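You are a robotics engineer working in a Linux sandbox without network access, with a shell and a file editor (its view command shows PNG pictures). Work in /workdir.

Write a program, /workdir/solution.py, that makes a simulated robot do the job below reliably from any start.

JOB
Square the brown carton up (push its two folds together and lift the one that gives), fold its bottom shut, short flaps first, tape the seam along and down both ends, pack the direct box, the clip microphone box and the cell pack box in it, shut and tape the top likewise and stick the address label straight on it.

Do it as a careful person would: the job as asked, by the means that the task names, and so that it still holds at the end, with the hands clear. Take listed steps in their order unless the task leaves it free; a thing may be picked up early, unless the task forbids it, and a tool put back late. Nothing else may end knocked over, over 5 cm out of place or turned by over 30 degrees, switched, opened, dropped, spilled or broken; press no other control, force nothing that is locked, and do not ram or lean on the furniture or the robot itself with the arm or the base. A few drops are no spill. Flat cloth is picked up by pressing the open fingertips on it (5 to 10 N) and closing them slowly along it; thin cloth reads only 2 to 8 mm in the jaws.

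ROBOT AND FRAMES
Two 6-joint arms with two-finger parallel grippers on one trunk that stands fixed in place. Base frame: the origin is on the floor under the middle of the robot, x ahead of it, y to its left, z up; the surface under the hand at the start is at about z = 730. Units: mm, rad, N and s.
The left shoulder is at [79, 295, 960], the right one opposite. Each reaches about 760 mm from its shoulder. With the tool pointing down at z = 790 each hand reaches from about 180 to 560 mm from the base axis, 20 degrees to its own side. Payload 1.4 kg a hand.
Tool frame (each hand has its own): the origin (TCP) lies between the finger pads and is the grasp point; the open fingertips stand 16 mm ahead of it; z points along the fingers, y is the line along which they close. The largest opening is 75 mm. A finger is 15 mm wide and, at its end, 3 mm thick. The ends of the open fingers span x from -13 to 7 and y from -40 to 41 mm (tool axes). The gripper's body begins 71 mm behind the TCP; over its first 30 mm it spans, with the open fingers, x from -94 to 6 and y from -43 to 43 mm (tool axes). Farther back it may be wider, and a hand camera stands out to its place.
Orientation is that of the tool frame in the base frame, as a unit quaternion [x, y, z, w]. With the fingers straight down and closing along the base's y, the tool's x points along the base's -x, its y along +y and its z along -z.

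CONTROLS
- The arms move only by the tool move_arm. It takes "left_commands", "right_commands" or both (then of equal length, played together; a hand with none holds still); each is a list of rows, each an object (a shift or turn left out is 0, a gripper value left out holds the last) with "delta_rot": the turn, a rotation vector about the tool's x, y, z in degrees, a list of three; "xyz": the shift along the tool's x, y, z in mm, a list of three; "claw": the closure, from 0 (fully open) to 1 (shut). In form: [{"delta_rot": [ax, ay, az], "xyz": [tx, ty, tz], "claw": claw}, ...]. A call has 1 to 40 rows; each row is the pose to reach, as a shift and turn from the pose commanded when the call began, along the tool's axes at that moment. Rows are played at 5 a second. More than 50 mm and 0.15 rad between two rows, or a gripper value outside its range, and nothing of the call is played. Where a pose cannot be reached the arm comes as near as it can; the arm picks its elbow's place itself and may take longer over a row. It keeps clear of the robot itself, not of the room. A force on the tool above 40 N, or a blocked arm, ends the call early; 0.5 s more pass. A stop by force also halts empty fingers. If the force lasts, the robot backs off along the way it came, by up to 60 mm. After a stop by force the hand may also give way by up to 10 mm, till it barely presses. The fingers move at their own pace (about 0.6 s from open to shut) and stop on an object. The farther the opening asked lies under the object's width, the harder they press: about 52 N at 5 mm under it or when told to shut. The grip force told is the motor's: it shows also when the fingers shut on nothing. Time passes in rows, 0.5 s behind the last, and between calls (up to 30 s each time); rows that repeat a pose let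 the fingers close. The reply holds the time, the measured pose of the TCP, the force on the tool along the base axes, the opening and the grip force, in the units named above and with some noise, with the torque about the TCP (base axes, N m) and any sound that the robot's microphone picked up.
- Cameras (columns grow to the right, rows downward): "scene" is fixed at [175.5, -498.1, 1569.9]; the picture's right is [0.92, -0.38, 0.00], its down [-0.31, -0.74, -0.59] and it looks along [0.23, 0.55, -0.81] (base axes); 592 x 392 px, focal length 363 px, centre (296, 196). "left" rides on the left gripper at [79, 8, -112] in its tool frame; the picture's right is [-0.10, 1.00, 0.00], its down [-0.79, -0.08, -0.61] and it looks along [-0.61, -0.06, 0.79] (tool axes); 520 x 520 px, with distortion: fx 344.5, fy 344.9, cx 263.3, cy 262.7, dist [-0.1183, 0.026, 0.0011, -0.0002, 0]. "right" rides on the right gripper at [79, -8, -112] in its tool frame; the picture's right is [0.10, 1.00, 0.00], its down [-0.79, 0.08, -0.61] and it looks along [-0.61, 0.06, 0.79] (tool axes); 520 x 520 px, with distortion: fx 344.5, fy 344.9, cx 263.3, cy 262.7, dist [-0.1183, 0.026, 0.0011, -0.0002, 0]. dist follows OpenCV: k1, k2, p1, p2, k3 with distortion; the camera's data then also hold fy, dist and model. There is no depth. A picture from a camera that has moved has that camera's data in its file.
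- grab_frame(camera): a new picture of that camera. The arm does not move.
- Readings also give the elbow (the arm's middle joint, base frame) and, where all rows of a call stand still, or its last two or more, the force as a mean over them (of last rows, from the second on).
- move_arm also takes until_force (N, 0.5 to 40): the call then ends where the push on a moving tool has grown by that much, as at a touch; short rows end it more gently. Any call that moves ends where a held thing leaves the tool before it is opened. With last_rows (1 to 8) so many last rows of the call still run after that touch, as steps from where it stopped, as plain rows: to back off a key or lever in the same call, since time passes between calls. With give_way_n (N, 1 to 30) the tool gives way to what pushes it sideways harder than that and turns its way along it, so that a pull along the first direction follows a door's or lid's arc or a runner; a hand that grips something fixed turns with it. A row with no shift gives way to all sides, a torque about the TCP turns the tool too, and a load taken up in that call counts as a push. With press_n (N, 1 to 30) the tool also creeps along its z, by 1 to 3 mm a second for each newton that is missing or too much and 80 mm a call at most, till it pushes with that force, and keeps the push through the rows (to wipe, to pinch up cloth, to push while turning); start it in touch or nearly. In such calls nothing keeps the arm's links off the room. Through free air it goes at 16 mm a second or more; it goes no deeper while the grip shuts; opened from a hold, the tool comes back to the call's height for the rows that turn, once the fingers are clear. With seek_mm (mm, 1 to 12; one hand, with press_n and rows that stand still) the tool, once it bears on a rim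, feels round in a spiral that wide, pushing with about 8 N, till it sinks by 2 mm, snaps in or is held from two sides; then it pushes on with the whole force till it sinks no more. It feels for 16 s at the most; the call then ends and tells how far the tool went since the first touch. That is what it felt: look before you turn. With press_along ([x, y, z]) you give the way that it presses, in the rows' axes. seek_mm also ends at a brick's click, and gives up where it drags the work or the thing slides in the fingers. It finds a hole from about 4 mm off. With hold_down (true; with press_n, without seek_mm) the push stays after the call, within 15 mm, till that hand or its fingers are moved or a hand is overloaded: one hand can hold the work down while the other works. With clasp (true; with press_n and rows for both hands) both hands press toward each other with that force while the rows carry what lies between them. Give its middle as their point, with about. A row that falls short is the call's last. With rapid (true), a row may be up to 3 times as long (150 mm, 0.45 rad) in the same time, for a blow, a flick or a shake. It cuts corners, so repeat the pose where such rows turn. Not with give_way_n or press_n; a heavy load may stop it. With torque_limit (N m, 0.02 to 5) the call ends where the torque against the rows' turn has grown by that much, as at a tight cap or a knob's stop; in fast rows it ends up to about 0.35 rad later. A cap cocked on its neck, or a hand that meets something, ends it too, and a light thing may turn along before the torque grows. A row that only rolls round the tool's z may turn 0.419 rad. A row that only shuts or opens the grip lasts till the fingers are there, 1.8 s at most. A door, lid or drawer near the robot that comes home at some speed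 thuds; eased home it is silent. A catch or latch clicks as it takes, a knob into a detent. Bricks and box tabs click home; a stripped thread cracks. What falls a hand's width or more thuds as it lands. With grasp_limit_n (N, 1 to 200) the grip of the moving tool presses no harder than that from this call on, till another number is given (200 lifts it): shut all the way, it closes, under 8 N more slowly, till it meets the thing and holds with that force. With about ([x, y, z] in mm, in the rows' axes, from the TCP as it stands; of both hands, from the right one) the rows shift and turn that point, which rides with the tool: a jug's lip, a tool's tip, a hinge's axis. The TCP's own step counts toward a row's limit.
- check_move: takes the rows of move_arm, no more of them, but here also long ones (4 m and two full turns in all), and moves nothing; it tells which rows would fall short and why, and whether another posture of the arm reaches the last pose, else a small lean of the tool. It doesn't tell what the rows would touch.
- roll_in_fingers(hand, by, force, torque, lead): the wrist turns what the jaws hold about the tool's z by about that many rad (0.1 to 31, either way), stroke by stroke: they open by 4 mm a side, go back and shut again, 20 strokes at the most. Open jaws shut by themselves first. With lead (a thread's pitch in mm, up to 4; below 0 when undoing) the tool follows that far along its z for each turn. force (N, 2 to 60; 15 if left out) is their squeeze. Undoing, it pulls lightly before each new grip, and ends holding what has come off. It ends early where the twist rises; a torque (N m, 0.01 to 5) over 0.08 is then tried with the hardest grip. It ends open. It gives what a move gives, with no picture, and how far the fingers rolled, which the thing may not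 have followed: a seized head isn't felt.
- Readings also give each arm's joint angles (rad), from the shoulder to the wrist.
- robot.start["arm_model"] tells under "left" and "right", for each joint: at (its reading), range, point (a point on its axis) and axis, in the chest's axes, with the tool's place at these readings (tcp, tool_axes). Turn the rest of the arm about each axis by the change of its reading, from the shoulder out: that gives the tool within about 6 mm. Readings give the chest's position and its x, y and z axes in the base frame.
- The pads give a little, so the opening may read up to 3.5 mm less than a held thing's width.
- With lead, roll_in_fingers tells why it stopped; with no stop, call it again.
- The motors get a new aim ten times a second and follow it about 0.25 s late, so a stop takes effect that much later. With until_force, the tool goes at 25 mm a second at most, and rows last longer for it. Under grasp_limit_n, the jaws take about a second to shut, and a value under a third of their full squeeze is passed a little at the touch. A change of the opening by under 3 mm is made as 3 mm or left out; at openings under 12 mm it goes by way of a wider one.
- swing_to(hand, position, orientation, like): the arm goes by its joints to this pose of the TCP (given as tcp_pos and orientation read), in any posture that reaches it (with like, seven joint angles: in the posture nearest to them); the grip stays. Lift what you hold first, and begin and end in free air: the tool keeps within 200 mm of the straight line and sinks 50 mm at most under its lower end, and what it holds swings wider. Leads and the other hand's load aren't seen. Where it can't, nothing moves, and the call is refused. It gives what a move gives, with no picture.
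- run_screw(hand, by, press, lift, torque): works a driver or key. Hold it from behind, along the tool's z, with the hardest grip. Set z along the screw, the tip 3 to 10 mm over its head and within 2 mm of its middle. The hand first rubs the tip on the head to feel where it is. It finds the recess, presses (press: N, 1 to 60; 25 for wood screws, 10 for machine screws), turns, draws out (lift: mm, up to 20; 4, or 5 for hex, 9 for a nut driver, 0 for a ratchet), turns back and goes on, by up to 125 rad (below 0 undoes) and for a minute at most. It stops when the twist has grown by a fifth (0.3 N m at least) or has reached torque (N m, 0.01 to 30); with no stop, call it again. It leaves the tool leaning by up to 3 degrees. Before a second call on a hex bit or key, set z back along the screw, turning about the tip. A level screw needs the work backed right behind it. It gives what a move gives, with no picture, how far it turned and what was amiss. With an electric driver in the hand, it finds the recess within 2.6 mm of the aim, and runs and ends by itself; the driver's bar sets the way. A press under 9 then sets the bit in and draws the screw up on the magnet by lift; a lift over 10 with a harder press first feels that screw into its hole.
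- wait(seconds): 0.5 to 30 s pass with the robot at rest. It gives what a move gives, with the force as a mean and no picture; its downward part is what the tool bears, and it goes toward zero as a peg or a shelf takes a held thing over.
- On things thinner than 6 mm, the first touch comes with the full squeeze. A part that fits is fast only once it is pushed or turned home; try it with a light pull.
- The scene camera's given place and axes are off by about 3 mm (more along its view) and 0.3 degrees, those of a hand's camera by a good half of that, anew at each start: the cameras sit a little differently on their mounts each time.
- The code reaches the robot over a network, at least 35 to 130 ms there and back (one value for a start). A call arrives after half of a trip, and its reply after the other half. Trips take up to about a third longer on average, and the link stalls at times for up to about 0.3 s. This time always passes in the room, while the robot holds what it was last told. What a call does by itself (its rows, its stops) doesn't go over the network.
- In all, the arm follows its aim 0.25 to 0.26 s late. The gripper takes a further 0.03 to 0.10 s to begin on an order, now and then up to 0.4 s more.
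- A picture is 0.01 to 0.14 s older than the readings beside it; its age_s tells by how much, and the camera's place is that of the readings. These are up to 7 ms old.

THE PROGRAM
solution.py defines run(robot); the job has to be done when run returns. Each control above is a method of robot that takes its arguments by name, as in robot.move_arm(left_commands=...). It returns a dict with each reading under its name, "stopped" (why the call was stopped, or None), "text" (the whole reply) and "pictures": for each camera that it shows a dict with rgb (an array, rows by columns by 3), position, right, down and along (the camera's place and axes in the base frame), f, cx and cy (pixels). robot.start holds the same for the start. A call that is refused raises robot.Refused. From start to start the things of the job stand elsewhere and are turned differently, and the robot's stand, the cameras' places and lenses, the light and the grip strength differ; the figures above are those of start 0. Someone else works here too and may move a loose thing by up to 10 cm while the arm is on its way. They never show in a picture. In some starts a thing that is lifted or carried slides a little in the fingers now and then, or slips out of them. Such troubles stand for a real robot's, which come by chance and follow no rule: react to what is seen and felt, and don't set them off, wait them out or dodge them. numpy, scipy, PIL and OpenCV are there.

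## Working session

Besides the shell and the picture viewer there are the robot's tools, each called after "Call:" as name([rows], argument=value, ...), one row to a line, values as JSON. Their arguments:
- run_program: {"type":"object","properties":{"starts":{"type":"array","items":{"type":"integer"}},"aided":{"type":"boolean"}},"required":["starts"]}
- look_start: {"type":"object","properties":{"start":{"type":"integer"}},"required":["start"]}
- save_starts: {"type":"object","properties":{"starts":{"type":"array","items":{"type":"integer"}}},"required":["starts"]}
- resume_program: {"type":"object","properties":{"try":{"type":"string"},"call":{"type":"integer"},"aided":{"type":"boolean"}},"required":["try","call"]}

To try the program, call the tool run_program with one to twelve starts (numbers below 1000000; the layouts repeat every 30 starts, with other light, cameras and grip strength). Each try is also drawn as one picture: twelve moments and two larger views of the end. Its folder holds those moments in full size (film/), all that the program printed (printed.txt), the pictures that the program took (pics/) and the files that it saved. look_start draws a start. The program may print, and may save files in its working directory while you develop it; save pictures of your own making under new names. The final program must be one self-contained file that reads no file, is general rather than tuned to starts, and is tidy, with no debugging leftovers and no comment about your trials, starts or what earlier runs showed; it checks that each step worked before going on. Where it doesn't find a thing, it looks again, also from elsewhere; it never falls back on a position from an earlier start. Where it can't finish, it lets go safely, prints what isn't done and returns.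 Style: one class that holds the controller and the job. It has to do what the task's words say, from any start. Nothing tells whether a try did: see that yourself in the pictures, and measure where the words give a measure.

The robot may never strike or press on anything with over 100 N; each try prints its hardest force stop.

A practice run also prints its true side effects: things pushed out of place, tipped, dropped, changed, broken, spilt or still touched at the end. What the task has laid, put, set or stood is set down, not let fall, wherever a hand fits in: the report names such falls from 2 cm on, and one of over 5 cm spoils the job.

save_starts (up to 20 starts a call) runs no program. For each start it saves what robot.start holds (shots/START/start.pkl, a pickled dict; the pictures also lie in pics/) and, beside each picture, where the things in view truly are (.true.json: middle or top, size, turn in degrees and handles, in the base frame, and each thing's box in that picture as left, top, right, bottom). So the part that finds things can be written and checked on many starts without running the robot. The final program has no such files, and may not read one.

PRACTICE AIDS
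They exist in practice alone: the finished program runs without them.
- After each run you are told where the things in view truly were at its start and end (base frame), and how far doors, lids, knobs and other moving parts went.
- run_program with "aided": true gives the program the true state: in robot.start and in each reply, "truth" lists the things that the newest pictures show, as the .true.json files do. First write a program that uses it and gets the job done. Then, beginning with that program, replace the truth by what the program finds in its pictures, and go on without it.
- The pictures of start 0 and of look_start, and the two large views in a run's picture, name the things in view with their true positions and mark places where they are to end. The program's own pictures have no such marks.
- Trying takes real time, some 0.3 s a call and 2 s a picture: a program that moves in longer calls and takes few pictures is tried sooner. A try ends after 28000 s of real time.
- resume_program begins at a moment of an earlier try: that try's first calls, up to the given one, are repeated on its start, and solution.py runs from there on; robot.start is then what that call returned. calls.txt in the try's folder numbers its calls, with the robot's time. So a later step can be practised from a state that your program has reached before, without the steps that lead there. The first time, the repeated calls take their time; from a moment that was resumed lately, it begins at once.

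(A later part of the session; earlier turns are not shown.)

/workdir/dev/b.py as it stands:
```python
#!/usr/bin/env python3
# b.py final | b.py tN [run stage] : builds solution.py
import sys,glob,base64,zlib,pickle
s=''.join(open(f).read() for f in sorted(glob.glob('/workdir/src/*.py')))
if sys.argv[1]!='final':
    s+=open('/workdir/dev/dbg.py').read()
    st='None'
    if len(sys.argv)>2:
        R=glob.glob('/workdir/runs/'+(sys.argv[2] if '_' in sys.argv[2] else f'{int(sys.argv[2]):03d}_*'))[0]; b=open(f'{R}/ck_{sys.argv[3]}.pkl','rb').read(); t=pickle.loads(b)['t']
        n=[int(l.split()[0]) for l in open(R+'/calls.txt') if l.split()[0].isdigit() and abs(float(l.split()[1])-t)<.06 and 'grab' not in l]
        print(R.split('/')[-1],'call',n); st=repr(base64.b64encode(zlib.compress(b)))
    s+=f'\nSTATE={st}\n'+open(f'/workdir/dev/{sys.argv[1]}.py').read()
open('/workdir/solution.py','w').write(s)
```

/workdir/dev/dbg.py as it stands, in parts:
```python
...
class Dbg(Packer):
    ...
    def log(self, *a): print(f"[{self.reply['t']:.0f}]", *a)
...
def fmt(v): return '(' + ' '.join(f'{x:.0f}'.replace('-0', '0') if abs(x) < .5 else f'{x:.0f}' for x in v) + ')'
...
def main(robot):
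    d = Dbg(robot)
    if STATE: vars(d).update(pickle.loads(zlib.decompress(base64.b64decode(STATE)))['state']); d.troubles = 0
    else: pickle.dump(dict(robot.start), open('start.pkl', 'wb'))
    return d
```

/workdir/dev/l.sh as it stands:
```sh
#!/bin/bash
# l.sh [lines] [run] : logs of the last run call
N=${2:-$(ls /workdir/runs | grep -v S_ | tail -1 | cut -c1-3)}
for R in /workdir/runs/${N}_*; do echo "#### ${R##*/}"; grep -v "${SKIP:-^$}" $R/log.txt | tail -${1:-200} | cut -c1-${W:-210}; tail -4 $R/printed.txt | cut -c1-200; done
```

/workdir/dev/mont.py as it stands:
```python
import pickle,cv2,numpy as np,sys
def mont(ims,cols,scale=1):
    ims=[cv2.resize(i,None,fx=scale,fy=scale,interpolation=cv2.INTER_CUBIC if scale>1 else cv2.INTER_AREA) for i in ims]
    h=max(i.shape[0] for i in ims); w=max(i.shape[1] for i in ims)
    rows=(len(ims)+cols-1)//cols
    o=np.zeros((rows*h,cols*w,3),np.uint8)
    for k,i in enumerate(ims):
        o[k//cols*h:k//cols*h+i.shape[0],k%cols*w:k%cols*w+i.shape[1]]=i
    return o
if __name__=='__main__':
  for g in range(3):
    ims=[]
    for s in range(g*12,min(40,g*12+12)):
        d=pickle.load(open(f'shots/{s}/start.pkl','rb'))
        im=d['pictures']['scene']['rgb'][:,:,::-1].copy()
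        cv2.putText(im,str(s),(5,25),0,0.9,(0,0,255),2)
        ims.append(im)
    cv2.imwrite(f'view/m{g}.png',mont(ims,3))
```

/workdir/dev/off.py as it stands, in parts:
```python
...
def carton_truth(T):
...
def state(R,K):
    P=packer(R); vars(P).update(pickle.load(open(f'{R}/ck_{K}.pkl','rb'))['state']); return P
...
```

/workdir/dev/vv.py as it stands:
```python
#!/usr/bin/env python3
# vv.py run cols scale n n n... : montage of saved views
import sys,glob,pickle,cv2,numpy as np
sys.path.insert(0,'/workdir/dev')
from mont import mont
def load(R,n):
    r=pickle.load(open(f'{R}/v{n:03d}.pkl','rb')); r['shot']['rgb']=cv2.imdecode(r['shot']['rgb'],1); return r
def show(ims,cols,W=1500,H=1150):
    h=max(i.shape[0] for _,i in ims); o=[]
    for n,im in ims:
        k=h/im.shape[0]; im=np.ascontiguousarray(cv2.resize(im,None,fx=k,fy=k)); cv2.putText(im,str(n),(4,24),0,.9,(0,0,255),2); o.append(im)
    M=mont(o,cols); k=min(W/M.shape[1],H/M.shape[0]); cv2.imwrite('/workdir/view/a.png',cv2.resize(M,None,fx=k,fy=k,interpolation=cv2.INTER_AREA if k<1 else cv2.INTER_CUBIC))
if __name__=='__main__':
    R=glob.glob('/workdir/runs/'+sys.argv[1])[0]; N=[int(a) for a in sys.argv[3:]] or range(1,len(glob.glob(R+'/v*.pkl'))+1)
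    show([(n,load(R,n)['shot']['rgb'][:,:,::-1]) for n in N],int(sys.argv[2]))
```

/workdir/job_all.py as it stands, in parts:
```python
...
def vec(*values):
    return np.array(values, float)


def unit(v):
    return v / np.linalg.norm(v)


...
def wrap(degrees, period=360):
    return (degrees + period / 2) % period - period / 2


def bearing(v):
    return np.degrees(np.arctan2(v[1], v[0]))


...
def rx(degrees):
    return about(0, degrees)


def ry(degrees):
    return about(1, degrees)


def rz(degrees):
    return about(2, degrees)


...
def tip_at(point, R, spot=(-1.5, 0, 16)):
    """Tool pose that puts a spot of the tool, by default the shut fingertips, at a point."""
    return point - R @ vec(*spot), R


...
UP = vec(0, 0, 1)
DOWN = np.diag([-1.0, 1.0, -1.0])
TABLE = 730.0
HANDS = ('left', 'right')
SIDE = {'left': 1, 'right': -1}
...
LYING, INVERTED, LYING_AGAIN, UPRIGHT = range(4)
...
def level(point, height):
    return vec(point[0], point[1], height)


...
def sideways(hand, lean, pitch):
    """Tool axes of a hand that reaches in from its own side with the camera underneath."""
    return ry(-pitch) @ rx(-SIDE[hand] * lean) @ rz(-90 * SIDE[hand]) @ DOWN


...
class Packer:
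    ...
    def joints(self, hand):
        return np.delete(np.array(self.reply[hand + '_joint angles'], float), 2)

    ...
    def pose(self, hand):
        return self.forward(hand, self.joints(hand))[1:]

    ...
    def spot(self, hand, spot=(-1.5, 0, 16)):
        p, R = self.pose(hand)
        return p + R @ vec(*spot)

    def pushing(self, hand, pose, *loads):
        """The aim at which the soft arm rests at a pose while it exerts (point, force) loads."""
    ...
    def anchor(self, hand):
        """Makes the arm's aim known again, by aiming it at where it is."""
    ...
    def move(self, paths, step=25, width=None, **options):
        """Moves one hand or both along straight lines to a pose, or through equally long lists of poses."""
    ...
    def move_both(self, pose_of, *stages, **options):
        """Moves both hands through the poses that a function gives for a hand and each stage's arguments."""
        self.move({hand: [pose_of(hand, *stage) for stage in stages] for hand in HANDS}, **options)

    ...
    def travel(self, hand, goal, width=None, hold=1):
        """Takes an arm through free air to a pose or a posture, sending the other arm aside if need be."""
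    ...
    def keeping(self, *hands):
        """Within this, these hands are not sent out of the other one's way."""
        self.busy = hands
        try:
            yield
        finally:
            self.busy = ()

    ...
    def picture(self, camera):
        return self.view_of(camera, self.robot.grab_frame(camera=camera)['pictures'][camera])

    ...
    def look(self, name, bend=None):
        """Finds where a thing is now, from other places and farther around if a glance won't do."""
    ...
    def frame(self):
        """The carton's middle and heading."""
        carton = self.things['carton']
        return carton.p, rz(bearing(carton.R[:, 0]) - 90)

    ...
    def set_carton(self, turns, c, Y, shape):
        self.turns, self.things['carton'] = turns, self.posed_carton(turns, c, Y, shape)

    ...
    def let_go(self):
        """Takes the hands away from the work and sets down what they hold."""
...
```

```bash
cd /workdir; for s in 31 32 34; do echo "### $s"; cut -c1-220 runs/077_start$s/log.txt | tail -42; done
```

```text
### 31
[97] take right gun
[122]  grip gun v24 m0.86 d3.6 by(0 0 0) 0deg (458 -463 790) e(-3 -1 1)
[122] set_down right (360 -530 759)
[124]  grip gun v25 m0.88 d3.6 by(0 0 0) 0deg (357 -530 789) e(-2 -1 1)
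[133] take left cell pack box
[146]  grip cell p v30 m0.77 d4.5 by(9 0 4) 6deg (482 181 771) e(-5 -5 9)
[146] set_down left (290 380 744)
[149]  grip cell p v31 m0.74 d4.1 by(0 0 0) 0deg (288 380 777) e(3 -8 10)
[154]  see cell p s32,l33 ok m0.95 d1.6 (287 390 744) e(2 0 -0) -0 tilt0
[154] take left clip microphone box
[165]  grip clip m v36 m0.96 d2.4 by(0 0 0) 0deg (306 122 777) e(1 -5 0)
[165] set_down left (410 380 746)
[168]  grip clip m v37 m0.94 d2.5 by(0 0 0) 0deg (411 380 779) e(1 -3 0)
[173] take left direct box
[185]  grip direct v42 m0.79 d2.9 by(0 0 0) 0deg (500 57 776) e(-1 -3 1)
[185] set_down left (530 380 748)
[188]  grip direct v43 m1.00 d2.2 by(2 0 4) 3deg (529 384 774) e(1 -1 5)
[194] == 2 square the carton cpu23
[199]  see carton s46,l47 ok m0.92 d0.9 (491 -107 736) y-270 s2 e(-1 0 0)(0 0 0) a2 b0/?/0/0 t0/-0/0/0
[206]  see carton s48,l49 ok m0.94 d0.9 (490 -137 736) y89 s2 e(-1 -1 0)(0 0 0) a2 b0/?/0/0 t0/-0/0/0
[206] raise_fold
[206] TROUBLE the left hand cannot reach [ 295. -132.  802.] ['square', 'f', 'raise_fold', 'seat_in_folds', 'approach', 'travel', 'posture']
Trying to square the carton: the left hand cannot reach [ 295. -132.  802.].
[206] recover
[217]  see carton s51 ok m0.98 d1.4 (490 -138 736) y89 s2
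[217]  see carton s52 ok m0.98 d1.5 (490 -138 736) y89 s2
[217] raise_fold
[217] TROUBLE the left hand cannot reach [ 294. -133.  802.] ['square', 'f', 'raise_fold', 'seat_in_folds', 'approach', 'travel', 'posture']
Trying to square the carton: the left hand cannot reach [ 294. -133.  802.].
[217] recover
[222]  see carton s54 ok m0.98 d1.4 (490 -138 736) y89 s2
[222]  see carton s55 ok m0.98 d1.4 (490 -138 736) y89 s2
[222] raise_fold
[222] TROUBLE the left hand cannot reach [ 295. -133.  802.] ['square', 'f', 'raise_fold', 'seat_in_folds', 'approach', 'travel', 'posture']
Trying to square the carton: the left hand cannot reach [ 295. -133.  802.].
[222] recover
[226]  see carton s57 ok m0.98 d1.5 (490 -138 736) y89 s2
[226]  see carton s58 ok m0.98 d1.5 (490 -138 736) y89 s2
[226] raise_fold
[226] TROUBLE the left hand cannot reach [ 295. -133.  802.] ['square', 'f', 'raise_fold', 'seat_in_folds', 'approach', 'travel', 'posture']
[226] end cpu36 {'tape': '(417 -116 -3)', 'pack': '(426 39 0)', 'square': '(480 -160 0)'}
{'centre': [644.0, 152.0, 805.0], 'yaw': -113.0, 'tilt': 0, 'foot_top_z': [804.0, 806.0]}
### 32
Trying to square the carton: a move was stopped: stopped in row 15 (right hand): the force on the tool passed its limit at 45 N (the readings are from after the stop); the commanded pose is now the measured one.
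[266] recover
[272]  see carton s60 ok m0.89 d1.4 (432 -97 736) y-223 s2
[272]  see carton s61 ok m0.89 d1.4 (432 -97 736) y-223 s2
[272]  see cell p s61 ok m0.84 d8.4 (622 -93 744) e(12 1 -8) -4 tilt11
[281]  see carton s62 ok m0.86 d2.2 (433 -98 736) y-223 s2 e(7 1 -1)(1 -1 1) a2 b?/-0/0/0 t0/0/-0/-0
[288]  see carton s63 ok m0.77 d3.1 (498 -150 736) y-228 s2 e(5 1 -1)(1 -1 2) a2 b?/-0/?/0 t0/-0/-0/-0
[296]  see carton s64 ok m0.93 d1.5 (498 -148 736) y-228 s2 e(6 3 -1)(1 -2 1) a2 b-0/-0/0/0 t0/?/-0/?
[302]  see carton s65 ok m0.93 d1.5 (480 -118 736) y-238 s2 e(6 3 -1)(1 -2 1) a2 b-0/0/0/0 t0/?/-0/-0
[305]  see carton s66 ok m0.94 d1.5 (480 -118 736) y-238 s2 e(6 3 -1)(1 -2 1) a2 b-0/0/0/0 t0/?/-0/?
[311]  see carton s67 ok m0.92 d1.6 (469 -105 736) y-243 s2 e(6 3 -1)(1 -2 1) a2 b-0/-0/0/0 t0/?/-0/?
[311] raise_fold
[311] TROUBLE the left hand cannot reach [ 294. -192.  802.] ['square', 'f', 'raise_fold', 'seat_in_folds', 'approach', 'travel', 'posture']
Trying to square the carton: the left hand cannot reach [ 294. -192.  802.].
[311] recover
[318]  see carton s69 ok m0.93 d1.5 (469 -105 736) y-243 s2
[318]  see carton s70 ok m0.92 d1.5 (469 -105 736) y-243 s2
[318]  see cell p s70 ok m0.74 d8.9 (649 -165 744) e(12 1 -8) -4 tilt11
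[324]  see carton s71 ok m0.93 d1.5 (469 -105 736) y-244 s2 e(6 3 -1)(1 -2 1) a2 b-0/-0/0/0 t0/?/-0/?
[331]  see carton s72 ok m0.92 d1.5 (446 -56 736) y-262 s2 e(6 3 -1)(0 -2 1) a2 b-0/-0/0/0 t0/?/-0/?
[339]  see carton s73,r74 ok m0.80 d0.8 (443 -54 736) y-263 s2 e(4 5 -1)(0 -2 -1) a2 b-0/-0/0/0 t0/?/-0/-0
[348]  see carton s75,r76 ok m0.82 d1.2 (438 45 736) y65 s2 e(7 2 0)(0 0 0) a2 b0/-0/0/0 t0/0/0/-0
[355]  see carton s77,r78 ok m0.96 d0.7 (438 45 736) y65 s2 e(6 2 0)(0 0 0) a2 b0/?/0/0 t0/0/0/-0
[363]  see carton s79,r80 ok m0.64 d1.9 (351 -51 736) y37 s2 e(4 2 0)(0 0 0) a2 b0/-0/0/0 t0/-0/0/0
[374]  see carton s81,r82 ok m0.93 d0.6 (353 -52 736) y38 s2 e(6 1 0)(0 0 0) a2 b0/?/0/0 t0/-0/0/0
[375] EXTRA {'right hand out of reach, approached as far as the arm can': "row 1 (row 1: the arm would meet the robot's body; short by 3.0 mm and 0.0 rad)"} ['attempt', 'run', 'square', 'move_flat_carton', 'move']
[382]  see carton s83,r84 ok m0.83 d0.8 (352 -51 736) y38 s2 e(5 2 0)(0 0 0) a2 b0/-0/0/0 t0/-0/0/0
[397]  see carton s85 ok m0.96 d1.9 (354 -50 736) y38 s2 e(7 4 0)(0 0 0) a2 b0/-0/0/0 t0/-0/0/0
[404]  see carton s86 ok m0.96 d2.1 (370 -39 736) y40 s2 e(7 4 0)(0 0 0) a2 b0/-0/0/0 t0/-0/0/0
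[417]  see carton s87 ok m0.90 d2.4 (369 -38 736) y40 s2 e(6 4 0)(0 0 0) a2 b0/-0/0/0 t0/-0/0/0
[428]  see carton s88,r89 ok m0.98 d0.9 (475 -162 736) y23 s2 e(8 3 0)(0 0 0) a2 b0/?/0/0 t0/-0/0/0
[439]  see carton s90,l91 ok m0.97 d0.6 (475 -162 736) y23 s2 e(9 3 0)(0 0 0) a2 b0/?/0/0 t0/-0/0/0
[445]  see carton s92,l93 ok m0.98 d0.5 (482 -170 736) y21 s2 e(8 2 0)(0 0 0) a2 b0/?/0/0 t0/?/0/0
[457]  see carton s94,r95 ok m0.95 d0.9 (483 -169 736) y22 s2 e(9 2 0)(0 0 0) a2 b0/?/0/0 t0/?/0/0
[463]  see carton s96,r97 ok m0.98 d0.9 (495 -180 736) y20 s2 e(9 3 0)(0 0 0) a2 b0/?/0/0 t0/?/0/0
[469]  see carton s98 ok m0.96 d2.3 (493 -180 736) y20 s2 e(7 3 0)(0 0 0) a2 b0/?/0/0 t0/?/0/0
[476]  see carton s99 ok m0.96 d2.2 (459 -200 736) y34 s2 e(7 3 0)(0 0 0) a2 b0/?/0/0 t0/?/-0/0
[481]  see carton s100,r101 ok m0.95 d1.0 (460 -200 736) y34 s2 e(8 3 0)(0 0 0) a2 b0/-0/0/0 t0/?/-0/0
[485] STOP stopped in row 8 (right hand): the force on the tool passed its limit at 42 N (the readings are from after the stop); the commanded pose is now the me ['attempt', 'run', 'square', 'move_flat_carton', 'move']
[486] TROUBLE a move was stopped: stopped in row 8 (right hand): the force on the tool passed its limit at 42 N (the readings are from after the stop); the commanded pose is now the measured one ['square', 'move_flat_car
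[486] end cpu67 {'tape': '(428 -116 1)', 'pack': '(410 45 0)', 'square': '(452 -112 2)'}
{'centre': [635.0, 45.0, 805.0], 'yaw': -108.0, 'tilt': 0, 'foot_top_z': [804.0, 806.0]}
### 34
[175] set_down left (470 350 748)
[178]  grip direct v37 m0.88 d2.8 by(5 1 2) 4deg (464 352 775) e(-7 4 6)
[184] take right cell pack box
[199]  grip cell p v42 m0.91 d3.3 by(0 0 0) 0deg (617 -161 775) e(-8 5 1)
[199] set_down right (520 -40 744)
[201]  grip cell p v43 m0.79 d4.0 by(4 -1 2) 6deg (517 -42 771) e(-12 3 1)
[214] take left cell pack box
[218]  see cell p s46,l47 ok m0.95 d1.1 (527 -45 744) e(-4 2 -0) 0 tilt0
[228]  grip cell p v48 m0.95 d3.0 by(0 0 0) 0deg (524 -44 773) e(-4 0 2)
[228] set_down left (530 260 744)
[232]  grip cell p v49 m0.93 d3.1 by(0 0 0) 0deg (528 261 774) e(-7 3 2)
[238] == 2 square the carton cpu24
[244]  see carton s52 ok m0.93 d1.4 (415 -228 736) y28 s2 e(-4 2 0)(0 0 0) a2 b0/?/0/0 t0/?/0/0
[252]  see carton s53 ok m0.87 d1.4 (404 -217 736) y35 s2 e(-4 2 0)(0 0 0) a2 b0/?/-0/0 t0/?/0/0
[257]  see carton s54,r55 ok m0.86 d0.8 (404 -217 736) y35 s2 e(-4 2 0)(0 0 0) a2 b0/-0/-0/0 t0/?/0/0
[266]  see carton s56,r57 ok m0.92 d0.8 (441 -182 736) y40 s2 e(-5 1 0)(0 0 0) a2 b-0/-0/0/0 t0/?/0/0
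[269]  see carton s58,r59 ok m0.93 d0.7 (441 -180 736) y40 s2 e(-4 3 0)(0 0 0) a2 b-0/-0/0/0 t0/?/0/0
[274] STOP stopped in row 9 (right hand): the force on the tool passed its limit at 44 N (the readings are from after the stop); the commanded pose is now the me ['attempt', 'run', 'square', 'move_flat_carton', 'move']
[275] TROUBLE a move was stopped: stopped in row 9 (right hand): the force on the tool passed its limit at 44 N (the readings are from after the stop); the commanded pose is now the measured one ['square', 'move_flat_car
Trying to square the carton: a move was stopped: stopped in row 9 (right hand): the force on the tool passed its limit at 44 N (the readings are from after the stop); the commanded pose is now the measured one.
[275] recover
[286]  see carton s61 ok m0.97 d1.2 (441 -180 736) y40 s2 e(21 26 -33)(-53 14 -31) a90 b?/-0/?/0 t?/?/?/?
[286]  see carton s62 ok m0.97 d1.2 (441 -179 736) y40 s2 e(21 26 -33)(-53 14 -31) a90 b?/-0/?/0 t?/?/?/?
[291]  see carton s63,r64 ok m0.94 d0.7 (441 -181 736) y40 s2 e(-4 2 0)(0 0 0) a2 b-0/-0/0/0 t0/?/0/0
[295] STOP stopped in row 7 (right hand): the force on the tool passed its limit at 42 N (the readings are from after the stop); the commanded pose is now the me ['attempt', 'run', 'square', 'move_flat_carton', 'move']
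[297] TROUBLE a move was stopped: stopped in row 7 (right hand): the force on the tool passed its limit at 42 N (the readings are from after the stop); the commanded pose is now the measured one ['square', 'move_flat_car
Trying to square the carton: a move was stopped: stopped in row 7 (right hand): the force on the tool passed its limit at 42 N (the readings are from after the stop); the commanded pose is now the measured one.
[297] recover
[304]  see carton s66 ok m0.96 d1.3 (441 -180 736) y40 s2 e(21 25 -33)(-53 14 -31) a90 b?/-0/?/0 t?/?/?/?
[304]  see carton s67 ok m0.97 d1.2 (441 -180 736) y40 s2 e(21 26 -33)(-53 14 -31) a90 b?/-0/?/0 t?/?/?/?
[309]  see carton s68,r69 ok m0.94 d0.8 (441 -181 736) y40 s2 e(-4 2 0)(0 0 0) a2 b-0/-0/0/0 t0/?/0/0
[314] STOP stopped in row 8 (right hand): the force on the tool passed its limit at 43 N (the readings are from after the stop); the commanded pose is now the me ['attempt', 'run', 'square', 'move_flat_carton', 'move']
[316] TROUBLE a move was stopped: stopped in row 8 (right hand): the force on the tool passed its limit at 43 N (the readings are from after the stop); the commanded pose is now the measured one ['square', 'move_flat_car
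Trying to square the carton: a move was stopped: stopped in row 8 (right hand): the force on the tool passed its limit at 43 N (the readings are from after the stop); the commanded pose is now the measured one.
[316] recover
[323]  see carton s71 ok m0.97 d1.2 (441 -179 736) y40 s2 e(21 26 -33)(-53 14 -31) a90 b?/-0/?/0 t?/?/?/?
[323]  see carton s72 ok m0.97 d1.3 (441 -179 736) y40 s2 e(21 26 -33)(-53 14 -31) a90 b?/-0/?/0 t?/?/?/?
[328]  see carton s73,r74 ok m0.95 d0.7 (441 -180 736) y40 s2 e(-4 3 0)(0 0 0) a2 b-0/-0/0/0 t0/?/0/0
[333] STOP stopped in row 9 (right hand): the force on the tool passed its limit at 43 N (the readings are from after the stop); the commanded pose is now the me ['attempt', 'run', 'square', 'move_flat_carton', 'move']
[334] TROUBLE a move was stopped: stopped in row 9 (right hand): the force on the tool passed its limit at 43 N (the readings are from after the stop); the commanded pose is now the measured one ['square', 'move_flat_car
[334] end cpu33 {'tape': '(411 -128 -5)', 'pack': '(432 45 0)', 'square': '(440 -88 6)'}
{'centre': [643.0, 101.0, 805.0], 'yaw': -101.0, 'tilt': 0, 'foot_top_z': [804.0, 806.0]}
```

```bash
cd /workdir; cat dev/off.py; cut -c1-200 runs/077_start32/log.txt | head -50 | tail -32; grep -n "grab" runs/077_start34/calls.txt | tail -3; awk '$2>268 && $2<276' runs/077_start34/calls.txt | cut -c1-260
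```

```text
# offline helpers: load the source and saved views
import sys,glob,pickle,cv2,numpy as np,time,copy
sys.path.insert(0,'/workdir/dev')
from vv import load,show
exec(compile(''.join(open(f).read() for f in sorted(glob.glob('/workdir/src/*.py'))),'/workdir/job_all.py','exec'))
open('/workdir/job_all.py','w').write(''.join(open(f).read() for f in sorted(glob.glob('/workdir/src/*.py'))))
np.set_printoptions(suppress=True,linewidth=200,precision=1)
def packer(R):
    class Rb: start=pickle.load(open(sorted(glob.glob(R+'/start.pkl') or glob.glob('/workdir/runs/*_'+R.split('_')[-1]+'/start.pkl'))[-1],'rb'))
    return Packer(Rb)
def views(P,R,N):
    V=[];T={}
    for n in N:
        r=load(R,n); P.reply=r['reply']; v=P.view_of(r['camera'],r['shot']); v.n=n; v.rec=r; V.append(v); T.update(r['truth'])
    return V,T
def draw(P,v,things=None,colour=None):
    im=cv2.cvtColor(v.hsv,cv2.COLOR_HSV2BGR); im=np.clip(im*170,0,255)
    if colour: im=.3*im+tint(v,colour)[0][...,None]*170
    im[v.hidden>0]=im[v.hidden>0]*.6+(60,0,0); im=cv2.resize(im.astype('u1'),None,fx=2,fy=2)
    for t in (things if things is not None else list(P.things.values())+([P.table] if P.table else [])):
        for p in outline(v,t,4)[3]: cv2.circle(im,tuple(int(a) for a in (p*2+.5)*8),8,(0,0,255),-1,shift=3)
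    return im
NAMES={'gun':'blue tape gun','feeder':'label feeder','leaflet':'carton leaflet',**{n:n for n in BOXES}}
def carton_truth(T):
    a=90
    for n,f in(('left wall',lambda v:v),('right wall',lambda v:v),('back wall',lambda v:180-v)):
        if 'brown carton '+n in T: a=f(T['brown carton '+n]['now'])
    e=vec(-cos(a),sin(a),0); W={'front':-70*e,'back':70*e,'left':vec(100,0,0),'right':vec(-100,0,0)}; M=[];Q=[]
    for w,m in W.items():
        t=T.get('brown carton' if w=='front' else f'brown carton {w} wall')
        if t: M.append(m+{'front':vec(0,-2,0),'back':vec(0,2,0),'left':2*np.cross(e,UP),'right':-2*np.cross(e,UP)}[w]); Q.append(t['centre'])
        for end,sg in(('top',1),('bottom',-1)):
            t=T.get(f'brown carton {w} {end} flap')
            if t: M.append(m+{'front':vec(0,-2,0),'back':vec(0,2,0),'left':2*np.cross(e,UP),'right':-2*np.cross(e,UP)}[w]+vec(0,0,sg*(51 if w in('front','back') else 47))); Q.append(t['pivot'])
    M=np.array(M);Q=np.array(Q,float)
    if len(M)<3: return None
    R=Rotation.align_vectors(Q-Q.mean(0),M-M.mean(0))[0].as_matrix(); return Q.mean(0)-R@M.mean(0),R,a
def state(R,K):
    P=packer(R); vars(P).update(pickle.load(open(f'{R}/ck_{K}.pkl','rb'))['state']); return P
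def surveyed(n):
    R=f'/workdir/runs/S_start{n}'; P=packer(R); P.error,P.things,P.table,T=pickle.load(open(R+'/survey.pkl','rb')); P.unseen=[part(P.table.p+P.table.R@vec(780,0,0),(100,1500,900),P.table.R)]
    P.aim={h:P.resting(h) for h in HANDS}; return P
def eases(P,st,x,y,a):
    keys,cartons=P.rehearsal(st,vec(x,y,TABLE),rz(a))
    return f'{x} {y} {a} '+' '.join(h[0]+','.join(f'{min(e,30):.0f}'.replace('30','.').replace('-100','X') for e in P.ease(h,poses,w,('table','carton','gun',*BOXES),l)) for h,poses,w,l in keys)+f" T{P.on_table(vec(x,y,0)[None]):.0f}"
[189] STOP stopped in row 5 (right hand): the held thing left the tool; the commanded pose is now the measured one ['transfer', 'f', 'set_down', 'travel', 'follow']
[190] TROUBLE a move was stopped: stopped in row 5 (right hand): the held thing left the tool; the commanded pose is now the measured one ['prepare', 'park_boxes', 'transfer', 'f', 'set_down', 'travel
Trying to make room: a move was stopped: stopped in row 5 (right hand): the held thing left the tool; the commanded pose is now the measured one.
[190] recover
[201]  see carton s44 ok m0.88 d1.4 (413 -146 736) y-204 s2
[201] views_around
[215]  see cell p l45,r46,s47 NO m0.93 d3.1 (519 9 744) e(-59 93 -8) 18 tilt11
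[215]  see cell p l45,r46,s47 NO m0.00 dinf (519 9 756) e(-59 93 4) 18 tilt11
Trying to make room: the cell pack box is not to be seen.
[215] recover
[218]  see carton s48 ok m0.88 d1.4 (413 -146 736) y-204 s2
[218] views_around
[232]  see cell p l49,r50,s51 ok m0.55 d3.0 (587 -79 744) e(9 5 -8) 0 tilt11
[232]  see cell p l49,r50,s51 NO m0.00 dinf (519 9 756) e(-59 93 4) 18 tilt11
[232]  see carton s52 ok m0.88 d1.4 (413 -146 736) y-204 s2
[232]  see cell p s52 ok m0.81 d7.8 (591 -83 744) e(13 1 -8) -2 tilt11
[232] == 2 square the carton cpu29
[243]  see carton s53,r54 ok m0.63 d0.8 (414 -137 736) y-205 s2 e(8 11 -1)(2 -1 0) a2 b-0/?/0/0 t-0/0/0/-0
[248] EXTRA {'right hand out of reach, approached as far as the arm can': "row 11 (row 11: the arm would meet the robot's body; short by 9.0 mm and 0.035 rad)"} ['attempt', 'run', 'square', 'move_flat
[250]  see carton s55,r56 ok m0.74 d0.7 (437 -100 736) y-221 s2 e(9 8 -1)(1 -1 0) a2 b-0/?/0/0 t0/0/-0/-0
[255] EXTRA {'right hand out of reach, approached as far as the arm can': 'row 9 (row 9: joint 4 at its end (1 is at the shoulder); short by 17.0 mm and 0.07 rad)'} ['square', 'move_flat_carton', 'app
[258]  see carton s57,r58 ok m0.90 d0.6 (435 -108 736) y-221 s2 e(7 1 -1)(2 -1 0) a2 b-0/-0/0/0 t0/?/-0/?
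[264] STOP stopped in row 15 (right hand): the force on the tool passed its limit at 45 N (the readings are from after the stop); the commanded pose is now the m ['attempt', 'run', 'square', 'move_fla
[266] TROUBLE a move was stopped: stopped in row 15 (right hand): the force on the tool passed its limit at 45 N (the readings are from after the stop); the commanded pose is now the measured one ['sq
Trying to square the carton: a move was stopped: stopped in row 15 (right hand): the force on the tool passed its limit at 45 N (the readings are from after the stop); the commanded pose is now the me
[266] recover
[272]  see carton s60 ok m0.89 d1.4 (432 -97 736) y-223 s2
[272]  see carton s61 ok m0.89 d1.4 (432 -97 736) y-223 s2
[272]  see cell p s61 ok m0.84 d8.4 (622 -93 744) e(12 1 -8) -4 tilt11
[281]  see carton s62 ok m0.86 d2.2 (433 -98 736) y-223 s2 e(7 1 -1)(1 -1 1) a2 b?/-0/0/0 t0/0/-0/-0
[288]  see carton s63 ok m0.77 d3.1 (498 -150 736) y-228 s2 e(5 1 -1)(1 -1 2) a2 b?/-0/?/0 t0/-0/-0/-0
[296]  see carton s64 ok m0.93 d1.5 (498 -148 736) y-228 s2 e(6 3 -1)(1 -2 1) a2 b-0/-0/0/0 t0/?/-0/?
196:196 328.7 s grab_frame
197:197 328.8 s grab_frame
202:202 334.6 s grab_frame
151 269.0 s move_arm
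152 269.1 s grab_frame
153 269.3 s grab_frame
154 271.0 s move_arm
155 273.5 s move_arm
156 274.3 s swing_to
157 275.2 s swing_to
158 275.3 s grab_frame
```

```bash
cd /workdir/dev; export OMP_NUM_THREADS=1 OPENBLAS_NUM_THREADS=1; cat > /tmp/a.py <<'E'
exec(open('/workdir/dev/off.py').read())
R='/workdir/runs/077_start34'
P=state(R,2)
for n in (57,59,60,64,65):
    r=load(R,n); P.reply=r['reply']; P.error=r['error']; P.things=r['things']
    p,Rm=P.pose('right'); print(n,r['where'][-3:],p,'z',Rm[:,2].round(2).tolist(),'x',Rm[:,0].round(2).tolist(),'y',Rm[:,1].round(2).tolist(), P.joints('right').round(2).tolist(), r['reply']['right_contact_force'],[ (p+Rm@vec(x,y,16))[2].round(1) for x in(-9,6) for y in(-39,39)])
print(P.error['right'].round(3).tolist())
E
python3 /tmp/a.py; python3 vv.py 077_start34 3 58 59 60
```

```text
57 ['move_flat_carton', 'look', 'glance'] [ 351.9 -256.3  789.4] z [0.28, 0.19, -0.94] x [-0.77, -0.55, -0.34] y [-0.58, 0.81, -0.0] [0.11, 0.31, 2.31, 0.26, 1.4, -0.46] [1.0, 0.2, -2.0] [np.float64(777.5), np.float64(777.2), np.float64(772.4), np.float64(772.1)]
59 ['move_flat_carton', 'approach', 'glance'] [ 298.9 -245.   786.4] z [0.26, 0.21, -0.94] x [-0.72, -0.6, -0.34] y [-0.64, 0.77, -0.0] [0.17, 0.17, 2.53, 0.19, 1.4, -0.47] [1.6, -0.9, -0.8] [np.float64(774.5), np.float64(774.4), np.float64(769.4), np.float64(769.3)]
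60 ['attempt', 'attempt', 'run'] [ 305.6 -237.   751.6] z [0.17, 0.01, -0.99] x [-0.78, -0.61, -0.14] y [-0.6, 0.8, -0.1] [0.31, 0.42, 2.37, 0.23, 1.61, -0.32] [-0.1, 0.6, 1.2] [np.float64(741.0), np.float64(733.2), np.float64(738.9), np.float64(731.1)]
64 ['move_flat_carton', 'approach', 'glance'] [ 299.2 -244.9  788.6] z [0.27, 0.22, -0.94] x [-0.72, -0.6, -0.34] y [-0.64, 0.77, -0.0] [0.17, 0.16, 2.53, 0.19, 1.4, -0.47] [-0.7, -1.3, 0.3] [np.float64(776.8), np.float64(776.5), np.float64(771.7), np.float64(771.4)]
65 ['attempt', 'attempt', 'run'] [ 304.6 -237.7  750.1] z [0.19, 0.08, -0.98] x [-0.77, -0.61, -0.2] y [-0.61, 0.79, -0.06] [0.27, 0.39, 2.42, 0.16, 1.54, -0.37] [-1.2, -0.5, 0.7] [np.float64(738.4), np.float64(734.1), np.float64(735.4), np.float64(731.0)]
[0.011, 0.0, -0.004, -0.051, 0.009, -0.014, -0.0, -0.006, 0.0, -14.821, 1.134, 3.475, 0.0, 0.0, -0.0, 0.865, 0.345, -1.318]
```

View /workdir/view/a.png

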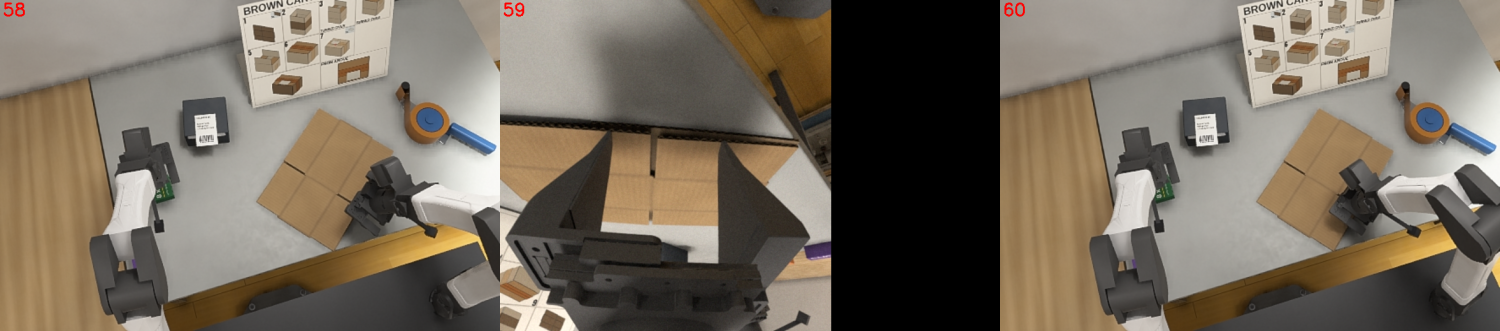

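```bash
cd /workdir; cat > dev/t6.py <<'E'
def run(robot):
    d = main(robot)
    def truth(tag):
        d.picture('scene'); p, R, s = d.carton_truth(d.seen)
        d.log(tag, p is not None and (fmt(p), round(bearing(R[:, 0]) - 90, 1)), 'tip', fmt(d.spot('right')), 'F', d.reply['right_contact_force'])
    d.look('carton'); truth('start')
    def at(point, R, force, side=vec(0, 0, 0), up=0):
        return d.pushing('right', tip_at(point + up * UP, R), (point, -force * UP + side))
    for k, (w, lean, force, by, tw) in enumerate(((75, 0, 6, (0, 50), 0), (0, 0, 6, (40, 0), 0), (75, 0, 6, (0, 0), -25), (75, 15, 6, (-40, 0), 0), (75, 15, 12, (0, -40), 0), (0, 30, 6, (0, 40), 0))):
        d.look('carton')
        c, Y = d.frame(); point = level(c + Y @ vec(0, -30, 0), TABLE + 11)
        R = rz(10) @ ry(-lean) @ DOWN
        d.travel('right', at(point, R, 0, up=40), w)
        d.move({'right': at(point, R, 0, up=4)}, step=10)
        d.move({'right': at(point - 2 * UP, R, force)}, step=4, hold=2)
        truth(f'down {k}')
        by = vec(*by, 0)
        d.move({'right': at(point + by - 2 * UP, rz(tw) @ R, force)}, step=5, hold=2)
        truth(f'moved {k} {by} {tw}')
        d.move({'right': at(point + by, rz(tw) @ R, 0, up=40)}, step=10)
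E
python3 dev/b.py t6 077_start34 2
```

```text
077_start34 call [130]
```

Call:
resume_program(try="077_start34", call=130, aided=true)

```text
start 34: the program ran to its end; ended at 298 s after 55 calls; force stops 0; side effects: none; picture: runs/078_start34/film.png
truly, at the start (base frame, mm): brown carton middle [385.0, -168.0, 732.0], turned -61.0 degrees; direct box middle [538.0, 72.0, 748.0], turned 164.0 degrees; brown carton inside top [346.0, -190.0, 803.0], turned -61.0 degrees; clip microphone box middle [357.0, 216.0, 746.0], turned 148.0 degrees; cell pack box middle [626.0, -163.0, 745.0], turned 32.0 degrees; address label middle [643.0, 101.0, 805.0], turned -101.0 degrees; brown carton front bottom flap middle [310.0, -210.0, 732.0], turned to 0.0 degrees (shut 90.0, open 0.0); brown carton left bottom flap middle [299.0, -181.0, 738.0], turned to 0.0 degrees (shut 90.0, open 0.0); brown carton back bottom flap middle [376.0, -332.0, 741.0], turned to 0.0 degrees (shut 90.0, open 0.0); brown carton left wall middle [371.0, -142.0, 738.0], turned to 2.0 degrees (shut 90.0, open 0.0); brown carton back wall middle [452.0, -291.0, 741.0], turned to 178.0 degrees (shut 90.0, open 0.0); brown carton front top flap middle [461.0, -127.0, 732.0], turned to 0.0 degrees (shut 90.0, open 0.0); brown carton left top flap middle [443.0, -102.0, 738.0], turned to 0.0 degrees (shut 90.0, open 0.0); brown carton back top flap middle [528.0, -250.0, 741.0], turned to 0.0 degrees (shut 90.0, open 0.0); blue tape gun middle [513.0, -507.0, 759.0], turned 8.0 degrees; carton leaflet middle [795.0, -261.0, 863.0], turned -91.0 degrees
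truly, at the end (base frame, mm): brown carton middle [411.0, -119.0, 732.0], turned -79.0 degrees; direct box middle [475.0, 345.0, 748.0], turned -180.0 degrees; brown carton inside top [367.0, -128.0, 803.0], turned -79.0 degrees; clip microphone box middle [325.0, 348.0, 746.0], turned -180.0 degrees; cell pack box middle [535.0, 258.0, 745.0], turned 1.0 degrees; address label middle [643.0, 101.0, 805.0], turned -101.0 degrees; brown carton back wall middle [438.0, -257.0, 741.0], turned to 178.0 degrees (shut 90.0, open 0.0); brown carton back bottom flap middle [353.0, -273.0, 741.0], turned to 0.0 degrees (shut 90.0, open 0.0); brown carton back top flap middle [523.0, -240.0, 741.0], turned to 0.0 degrees (shut 90.0, open 0.0); brown carton left wall middle [405.0, -90.0, 738.0], turned to 2.0 degrees (shut 90.0, open 0.0); brown carton front bottom flap middle [326.0, -136.0, 732.0], turned to 0.0 degrees (shut 90.0, open 0.0); brown carton front top flap middle [496.0, -103.0, 732.0], turned to 0.0 degrees (shut 90.0, open 0.0); brown carton left bottom flap middle [325.0, -106.0, 738.0], turned to 0.0 degrees (shut 90.0, open 0.0); brown carton left top flap middle [486.0, -74.0, 738.0], turned to 0.0 degrees (shut 90.0, open 0.0); label feeder middle [680.0, 94.0, 767.0], turned -101.0 degrees; blue tape gun middle [484.0, -533.0, 759.0], turned 40.0 degrees
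truly, parts that move: brown carton front bottom flap turns from 90 (shut) to 0 (open) degrees: 0 at the start, 0 to 0 on the way, 0 at the end; brown carton left bottom flap turns from 90 (shut) to 0 (open) degrees: 0 at the start, 0 to 0 on the way, 0 at the end; brown carton back bottom flap turns from 90 (shut) to 0 (open) degrees: 0 at the start, 0 to 0 on the way, 0 at the end; brown carton left wall turns from 90 (shut) to 0 (open) degrees: 2 at the start, 2 to 2 on the way, 2 at the end; brown carton back wall turns from 90 (shut) to 0 (open) degrees: 178 at the start, 178 to 178 on the way, 178 at the end; brown carton front top flap turns from 90 (shut) to 0 (open) degrees: 0 at the start, 0 to 0 on the way, 0 at the end; brown carton left top flap turns from 90 (shut) to 0 (open) degrees: 0 at the start, 0 to 0 on the way, 0 at the end; brown carton back top flap turns from 90 (shut) to 0 (open) degrees: 0 at the start, 0 to 0 on the way, 0 at the end
```

```bash
cd /workdir; SKIP=see dev/l.sh
```

```text
#### 078_start34
[238] start ('(419 -230 736)', np.float64(28.8)) tip (207 -507 1045) F [1.4, -0.4, 0.6]
[245] down 0 ('(419 -230 736)', np.float64(28.5)) tip (430 -253 740) F [1.3, -1.0, 10.1]
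[249] moved 0 [ 0. 50.  0.] 0 ('(415 -192 736)', np.float64(27.2)) tip (426 -213 742) F [-1.1, -3.8, 8.4]
[255] down 1 ('(416 -192 737)', np.float64(27.0)) tip (442 -250 739) F [0.8, 0.5, 7.8]
[258] moved 1 [40.  0.  0.] 0 ('(434 -196 737)', np.float64(32.4)) tip (471 -251 738) F [-3.6, 0.2, 3.9]
[265] down 2 ('(435 -197 736)', np.float64(33.5)) tip (445 -217 740) F [0.4, -0.8, 8.8]
[267] moved 2 [0. 0. 0.] -25 ('(443 -193 736)', np.float64(15.2)) tip (443 -218 740) F [1.2, -0.2, 9.5]
[274] down 3 ('(444 -193 736)', np.float64(15.2)) tip (443 -219 742) F [-2.0, -1.3, 15.9]
[276] moved 3 [-40.   0.   0.] 0 ('(434 -189 736)', np.float64(15.7)) tip (429 -216 743) F [3.9, -0.9, 9.0]
[283] down 4 ('(422 -190 736)', np.float64(15.8)) tip (422 -218 741) F [-0.4, -0.1, 24.0]
[286] moved 4 [  0. -40.   0.] 0 ('(423 -194 737)', np.float64(15.9)) tip (424 -228 745) F [-2.8, 10.5, 25.8]
[293] down 5 ('(424 -207 736)', np.float64(14.9)) tip (426 -230 743) F [-7.7, -1.8, 27.7]
[296] moved 5 [ 0. 40.  0.] 0 ('(425 -206 736)', np.float64(14.9)) tip (427 -226 744) F [-5.8, -8.6, 25.2]
```

```bash
cd /workdir; cat > dev/t6.py <<'E'
def run(robot):
    d = main(robot)
    def truth():
        d.picture('scene'); p, R, s = d.carton_truth(d.seen)
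        return (p, bearing(R[:, 0]) - 90) if p is not None else (np.zeros(3), 0)
    def at(point, R, force, side=vec(0, 0, 0), up=0):
        return d.pushing('right', tip_at(point + up * UP, R, (-9 if lean > 3 else -1.5, 0, 16)), (point, -force * UP + side))
    for k, (off, lean, force, by, tw) in enumerate((((0, 0), 0, 3, (0, 0), -40), ((0, 0), 0, 8, (0, 0), 40), ((-85, 0), 0, 5, (0, 0), -40), ((0, -130), 0, 5, (0, 0), 40), ((-85, -120), 0, 5, (0, 0), -40),
            ((0, 0), 20, 4, (0, 0), 40), ((0, 0), 35, 4, (0, 0), -30), ((0, 0), 20, 3, (-40, 0), 0), ((0, 0), 20, 3, (40, 0), 0), ((0, 0), 35, 3, (0, 40), 0))):
        d.look('carton')
        c, Y = d.frame(); point = level(c + Y @ vec(*off, 0), TABLE + 10)
        R = rz(15 - tw / 2) @ ry(-lean) @ DOWN
        d.travel('right', at(point, R, 0, up=40), 75)
        d.move({'right': at(point, R, 0, up=6)}, step=10)
        d.move({'right': at(point - 1 * UP, R, force)}, step=4, hold=2)
        a = truth(); t0 = d.spot('right'); F = d.reply['right_contact_force']; R0 = d.pose('right')[1]
        by = vec(*by, 0); side = 0.35 * force * by / (np.linalg.norm(by) + 1e-9)
        d.move({'right': at(point + by - 1 * UP, rz(tw) @ R, force, side)}, step=5, hold=2)
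        b = truth()
        d.log(k, off, lean, force, by[:2], tw, '-> carton', fmt(b[0] - a[0]), round(wrap(b[1] - a[1]), 1), 'tip', fmt(d.spot('right') - t0), round(bearing((d.pose('right')[1] @ R0.T)[:, 0]), 1), 'z', round(t0[2], 1), F, d.reply['right_contact_force'], d.reply['right_wrist_torque'])
        d.move({'right': at(point + by, rz(tw) @ R, 0, up=40)}, step=10)
        d.set_carton(LYING, b[0], rz(b[1]), d.things['carton'].shape)
E
python3 dev/b.py t6 077_start34 2
```

```text
077_start34 call [130]
```

Call:
resume_program(try="077_start34", call=130, aided=true)

```text
start 34: the program ran to its end; ended at 336 s after 89 calls; force stops 0; side effects: none; picture: runs/079_start34/film.png
truly, at the start (base frame, mm): brown carton middle [385.0, -168.0, 732.0], turned -61.0 degrees; direct box middle [538.0, 72.0, 748.0], turned 164.0 degrees; brown carton inside top [346.0, -190.0, 803.0], turned -61.0 degrees; clip microphone box middle [357.0, 216.0, 746.0], turned 148.0 degrees; cell pack box middle [626.0, -163.0, 745.0], turned 32.0 degrees; address label middle [643.0, 101.0, 805.0], turned -101.0 degrees; brown carton front bottom flap middle [310.0, -210.0, 732.0], turned to 0.0 degrees (shut 90.0, open 0.0); brown carton left bottom flap middle [299.0, -181.0, 738.0], turned to 0.0 degrees (shut 90.0, open 0.0); brown carton back bottom flap middle [376.0, -332.0, 741.0], turned to 0.0 degrees (shut 90.0, open 0.0); brown carton left wall middle [371.0, -142.0, 738.0], turned to 2.0 degrees (shut 90.0, open 0.0); brown carton back wall middle [452.0, -291.0, 741.0], turned to 178.0 degrees (shut 90.0, open 0.0); brown carton front top flap middle [461.0, -127.0, 732.0], turned to 0.0 degrees (shut 90.0, open 0.0); brown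 carton left top flap middle [443.0, -102.0, 738.0], turned to 0.0 degrees (shut 90.0, open 0.0); brown carton back top flap middle [528.0, -250.0, 741.0], turned to 0.0 degrees (shut 90.0, open 0.0); blue tape gun middle [513.0, -507.0, 759.0], turned 8.0 degrees; carton leaflet middle [795.0, -261.0, 863.0], turned -91.0 degrees
truly, at the end (base frame, mm): brown carton middle [452.0, -164.0, 732.0], turned -80.0 degrees; direct box middle [475.0, 345.0, 748.0], turned -180.0 degrees; brown carton inside top [408.0, -172.0, 803.0], turned -80.0 degrees; clip microphone box middle [325.0, 348.0, 746.0], turned -180.0 degrees; cell pack box middle [535.0, 258.0, 745.0], turned 1.0 degrees; address label middle [643.0, 101.0, 805.0], turned -101.0 degrees; brown carton back wall middle [475.0, -302.0, 741.0], turned to 178.0 degrees (shut 90.0, open 0.0); brown carton back bottom flap middle [390.0, -316.0, 740.0], turned to 0.4 degrees (shut 90.0, open 0.0); brown carton front bottom flap middle [367.0, -179.0, 732.0], turned to 0.1 degrees (shut 90.0, open 0.0); brown carton left wall middle [447.0, -134.0, 738.0], turned to 2.0 degrees (shut 90.0, open 0.0); brown carton left bottom flap middle [365.0, -148.0, 738.0], turned to 0.3 degrees (shut 90.0, open 0.0); brown carton back top flap middle [560.0, -288.0, 741.0], turned to 0.0 degrees (shut 90.0, open 0.0); brown carton front top flap middle [537.0, -150.0, 732.0], turned to 0.0 degrees (shut 90.0, open 0.0); brown carton left top flap middle [528.0, -121.0, 738.0], turned to 0.0 degrees (shut 90.0, open 0.0); label feeder middle [680.0, 94.0, 767.0], turned -101.0 degrees; blue tape gun middle [485.0, -535.0, 759.0], turned 39.0 degrees
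truly, parts that move: brown carton front bottom flap turns from 90 (shut) to 0 (open) degrees: 0 at the start, 0 to 0.1 on the way, 0.1 at the end; brown carton left bottom flap turns from 90 (shut) to 0 (open) degrees: 0 at the start, 0 to 0.4 on the way, 0.3 at the end; brown carton back bottom flap turns from 90 (shut) to 0 (open) degrees: 0 at the start, 0 to 0.6 on the way, 0.4 at the end; brown carton left wall turns from 90 (shut) to 0 (open) degrees: 2 at the start, 2 to 2 on the way, 2 at the end; brown carton back wall turns from 90 (shut) to 0 (open) degrees: 178 at the start, 178 to 178 on the way, 178 at the end; brown carton front top flap turns from 90 (shut) to 0 (open) degrees: 0 at the start, 0 to 0 on the way, 0 at the end; brown carton left top flap turns from 90 (shut) to 0 (open) degrees: 0 at the start, 0 to 0 on the way, 0 at the end; brown carton back top flap turns from 90 (shut) to 0 (open) degrees: 0 at the start, 0 to 0 on the way, 0 at the end
```

```bash
cd /workdir; SKIP=see dev/l.sh
```

```text
#### 079_start34
[248] 0 (0, 0) 0 3 [0. 0.] -40 -> carton (2 0 1) -2.7 tip (2 -2 0) -38.9 z 740.9 [-1.3, -0.3, 4.7] [0.8, 0.7, 4.7] [0.05, -0.03, 0.06]
[257] 1 (0, 0) 0 8 [0. 0.] 40 -> carton (0 0 0) 4.0 tip (-12 -3 1) 38.5 z 739.7 [-0.9, -1.4, 10.0] [0.3, -0.7, 10.2] [-0.12, -0.17, -0.26]
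[266] 2 (-85, 0) 0 5 [0. 0.] -40 -> carton (18 -41 0) -27.5 tip (1 -1 0) -37.8 z 741.0 [0.4, 2.2, 11.8] [0.1, -1.6, 10.3] [0.1, -0.08, 0.2]
[276] 3 (0, -130) 0 5 [0. 0.] 40 -> carton (-1 0 0) -0.2 tip (16 7 0) 38.9 z 738.9 [-2.0, 1.3, 5.1] [4.7, 1.7, 9.3] [0.33, 0.17, -0.18]
[285] 4 (-85, -120) 0 5 [0. 0.] -40 -> carton (13 7 0) 2.3 tip (-7 -1 1) -39.5 z 738.9 [-0.2, 0.2, 7.8] [-2.6, 0.4, 3.1] [0.08, 0.06, 0.08]
[295] 5 (0, 0) 20 4 [0. 0.] 40 -> carton (6 -4 0) 27.1 tip (8 -4 0) 37.6 z 742.0 [-2.8, 0.1, 23.9] [0.1, -1.3, 16.2] [0.2, 0.18, -0.18]
[304] 6 (0, 0) 35 4 [0. 0.] -30 -> carton (13 3 0) -18.6 tip (12 2 2) -28.6 z 743.2 [-10.0, -1.1, 29.2] [1.5, -0.7, 6.5] [-0.11, -0.07, 0.14]
[314] 7 (0, 0) 20 3 [-40.   0.] 0 -> carton (-13 3 0) 1.1 tip (-18 3 2) -0.3 z 741.5 [-2.4, -0.4, 21.9] [3.7, -0.8, 8.3] [0.2, -0.04, -0.15]
[324] 8 (0, 0) 20 3 [40.  0.] 0 -> carton (1 0 1) -0.1 tip (4 -2 -1) -0.5 z 741.9 [-2.6, -0.7, 25.2] [-11.3, 3.2, 32.3] [-0.77, -0.06, -0.12]
[334] 9 (0, 0) 35 3 [ 0. 40.] 0 -> carton (7 31 0) -3.0 tip (7 35 2) -1.3 z 743.8 [-8.4, 0.2, 21.3] [-1.1, -4.6, 11.5] [0.38, 0.05, 0.04]
```

```bash
cd /workdir; cat > dev/t6.py <<'E'
def run(robot):
    d = main(robot)
    def truth():
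        d.picture('scene'); p, R, s = d.carton_truth(d.seen)
        return (p, bearing(R[:, 0]) - 90) if p is not None else (np.zeros(3), 0)
    for k, (mode, lean, force, by, tw) in enumerate((('side', 50, 3, (0, 50), -40), ('side', 40, 3, (0, 40), 40), ('side', 60, 3, (30, 0), -40), ('press', 15, 3, (-30, 0), 40), ('ff', 15, 3, (0, 0), -40))):
        d.look('carton')
        c, Y = d.frame(); by = vec(*by, 0)
        def point(hand, s): return level(c + by * s + rz(tw * (s - .5)) @ vec(0, 95 * SIDE[hand], 0), TABLE + 10)
        def at(hand, s, force, up=0, drag=0):
            pitch = 15 if hand == 'left' else 5
            R = sideways(hand, lean, pitch) if mode == 'side' else ry(-pitch) @ rx(-SIDE[hand] * lean) @ DOWN
            way = unit(point(hand, s + .01) - point(hand, s))
            return d.pushing(hand, tip_at(point(hand, s) + up * UP, R, (6, 0, 16) if mode == 'side' else (-9, 0, 16)), (point(hand, s), force * (drag * way - UP)))
        try:
            with d.keeping(*HANDS):
                for hand in HANDS: d.travel(hand, at(hand, 0, 0, 40), 0)
            d.move_both(at, (0, 0, 6), step=10)
            if mode == 'press': d.move_both(at, (0, 0, 2), step=4, hold=4, press_n=force)
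            else: d.move_both(at, (0, force, -1), step=4, hold=2)
            a = truth(); t0 = {h: d.spot(h) for h in HANDS}; F = [d.reply[h + '_contact_force'] for h in HANDS]
            if mode == 'press': d.move_both(at, *[(s, 0, 2) for s in np.linspace(0, 1, 6)], step=5, hold=2, press_n=force)
            else: d.move_both(at, *[(s, force, -1, .4) for s in np.linspace(0, 1, 6)], step=5, hold=2)
            b = truth()
            d.log(k, mode, lean, force, by[:2], tw, '-> carton', fmt(b[0] - a[0]), round(wrap(b[1] - a[1]), 1), 'miss', [fmt(d.spot(h) - t0[h] - point(h, 1) + point(h, 0)) for h in HANDS], F, [d.reply[h + '_contact_force'] for h in HANDS])
            if mode == 'press':
                for hand in HANDS: d.anchor(hand)
            d.move_both(at, (1, 0, 40), step=10)
            d.set_carton(LYING, b[0], rz(b[1]), d.things['carton'].shape)
        except Exception as e: d.log('ERR', k, str(e)[:200]); d.let_go()
E
python3 dev/b.py t6 077_start34 2
```

```text
077_start34 call [130]
```

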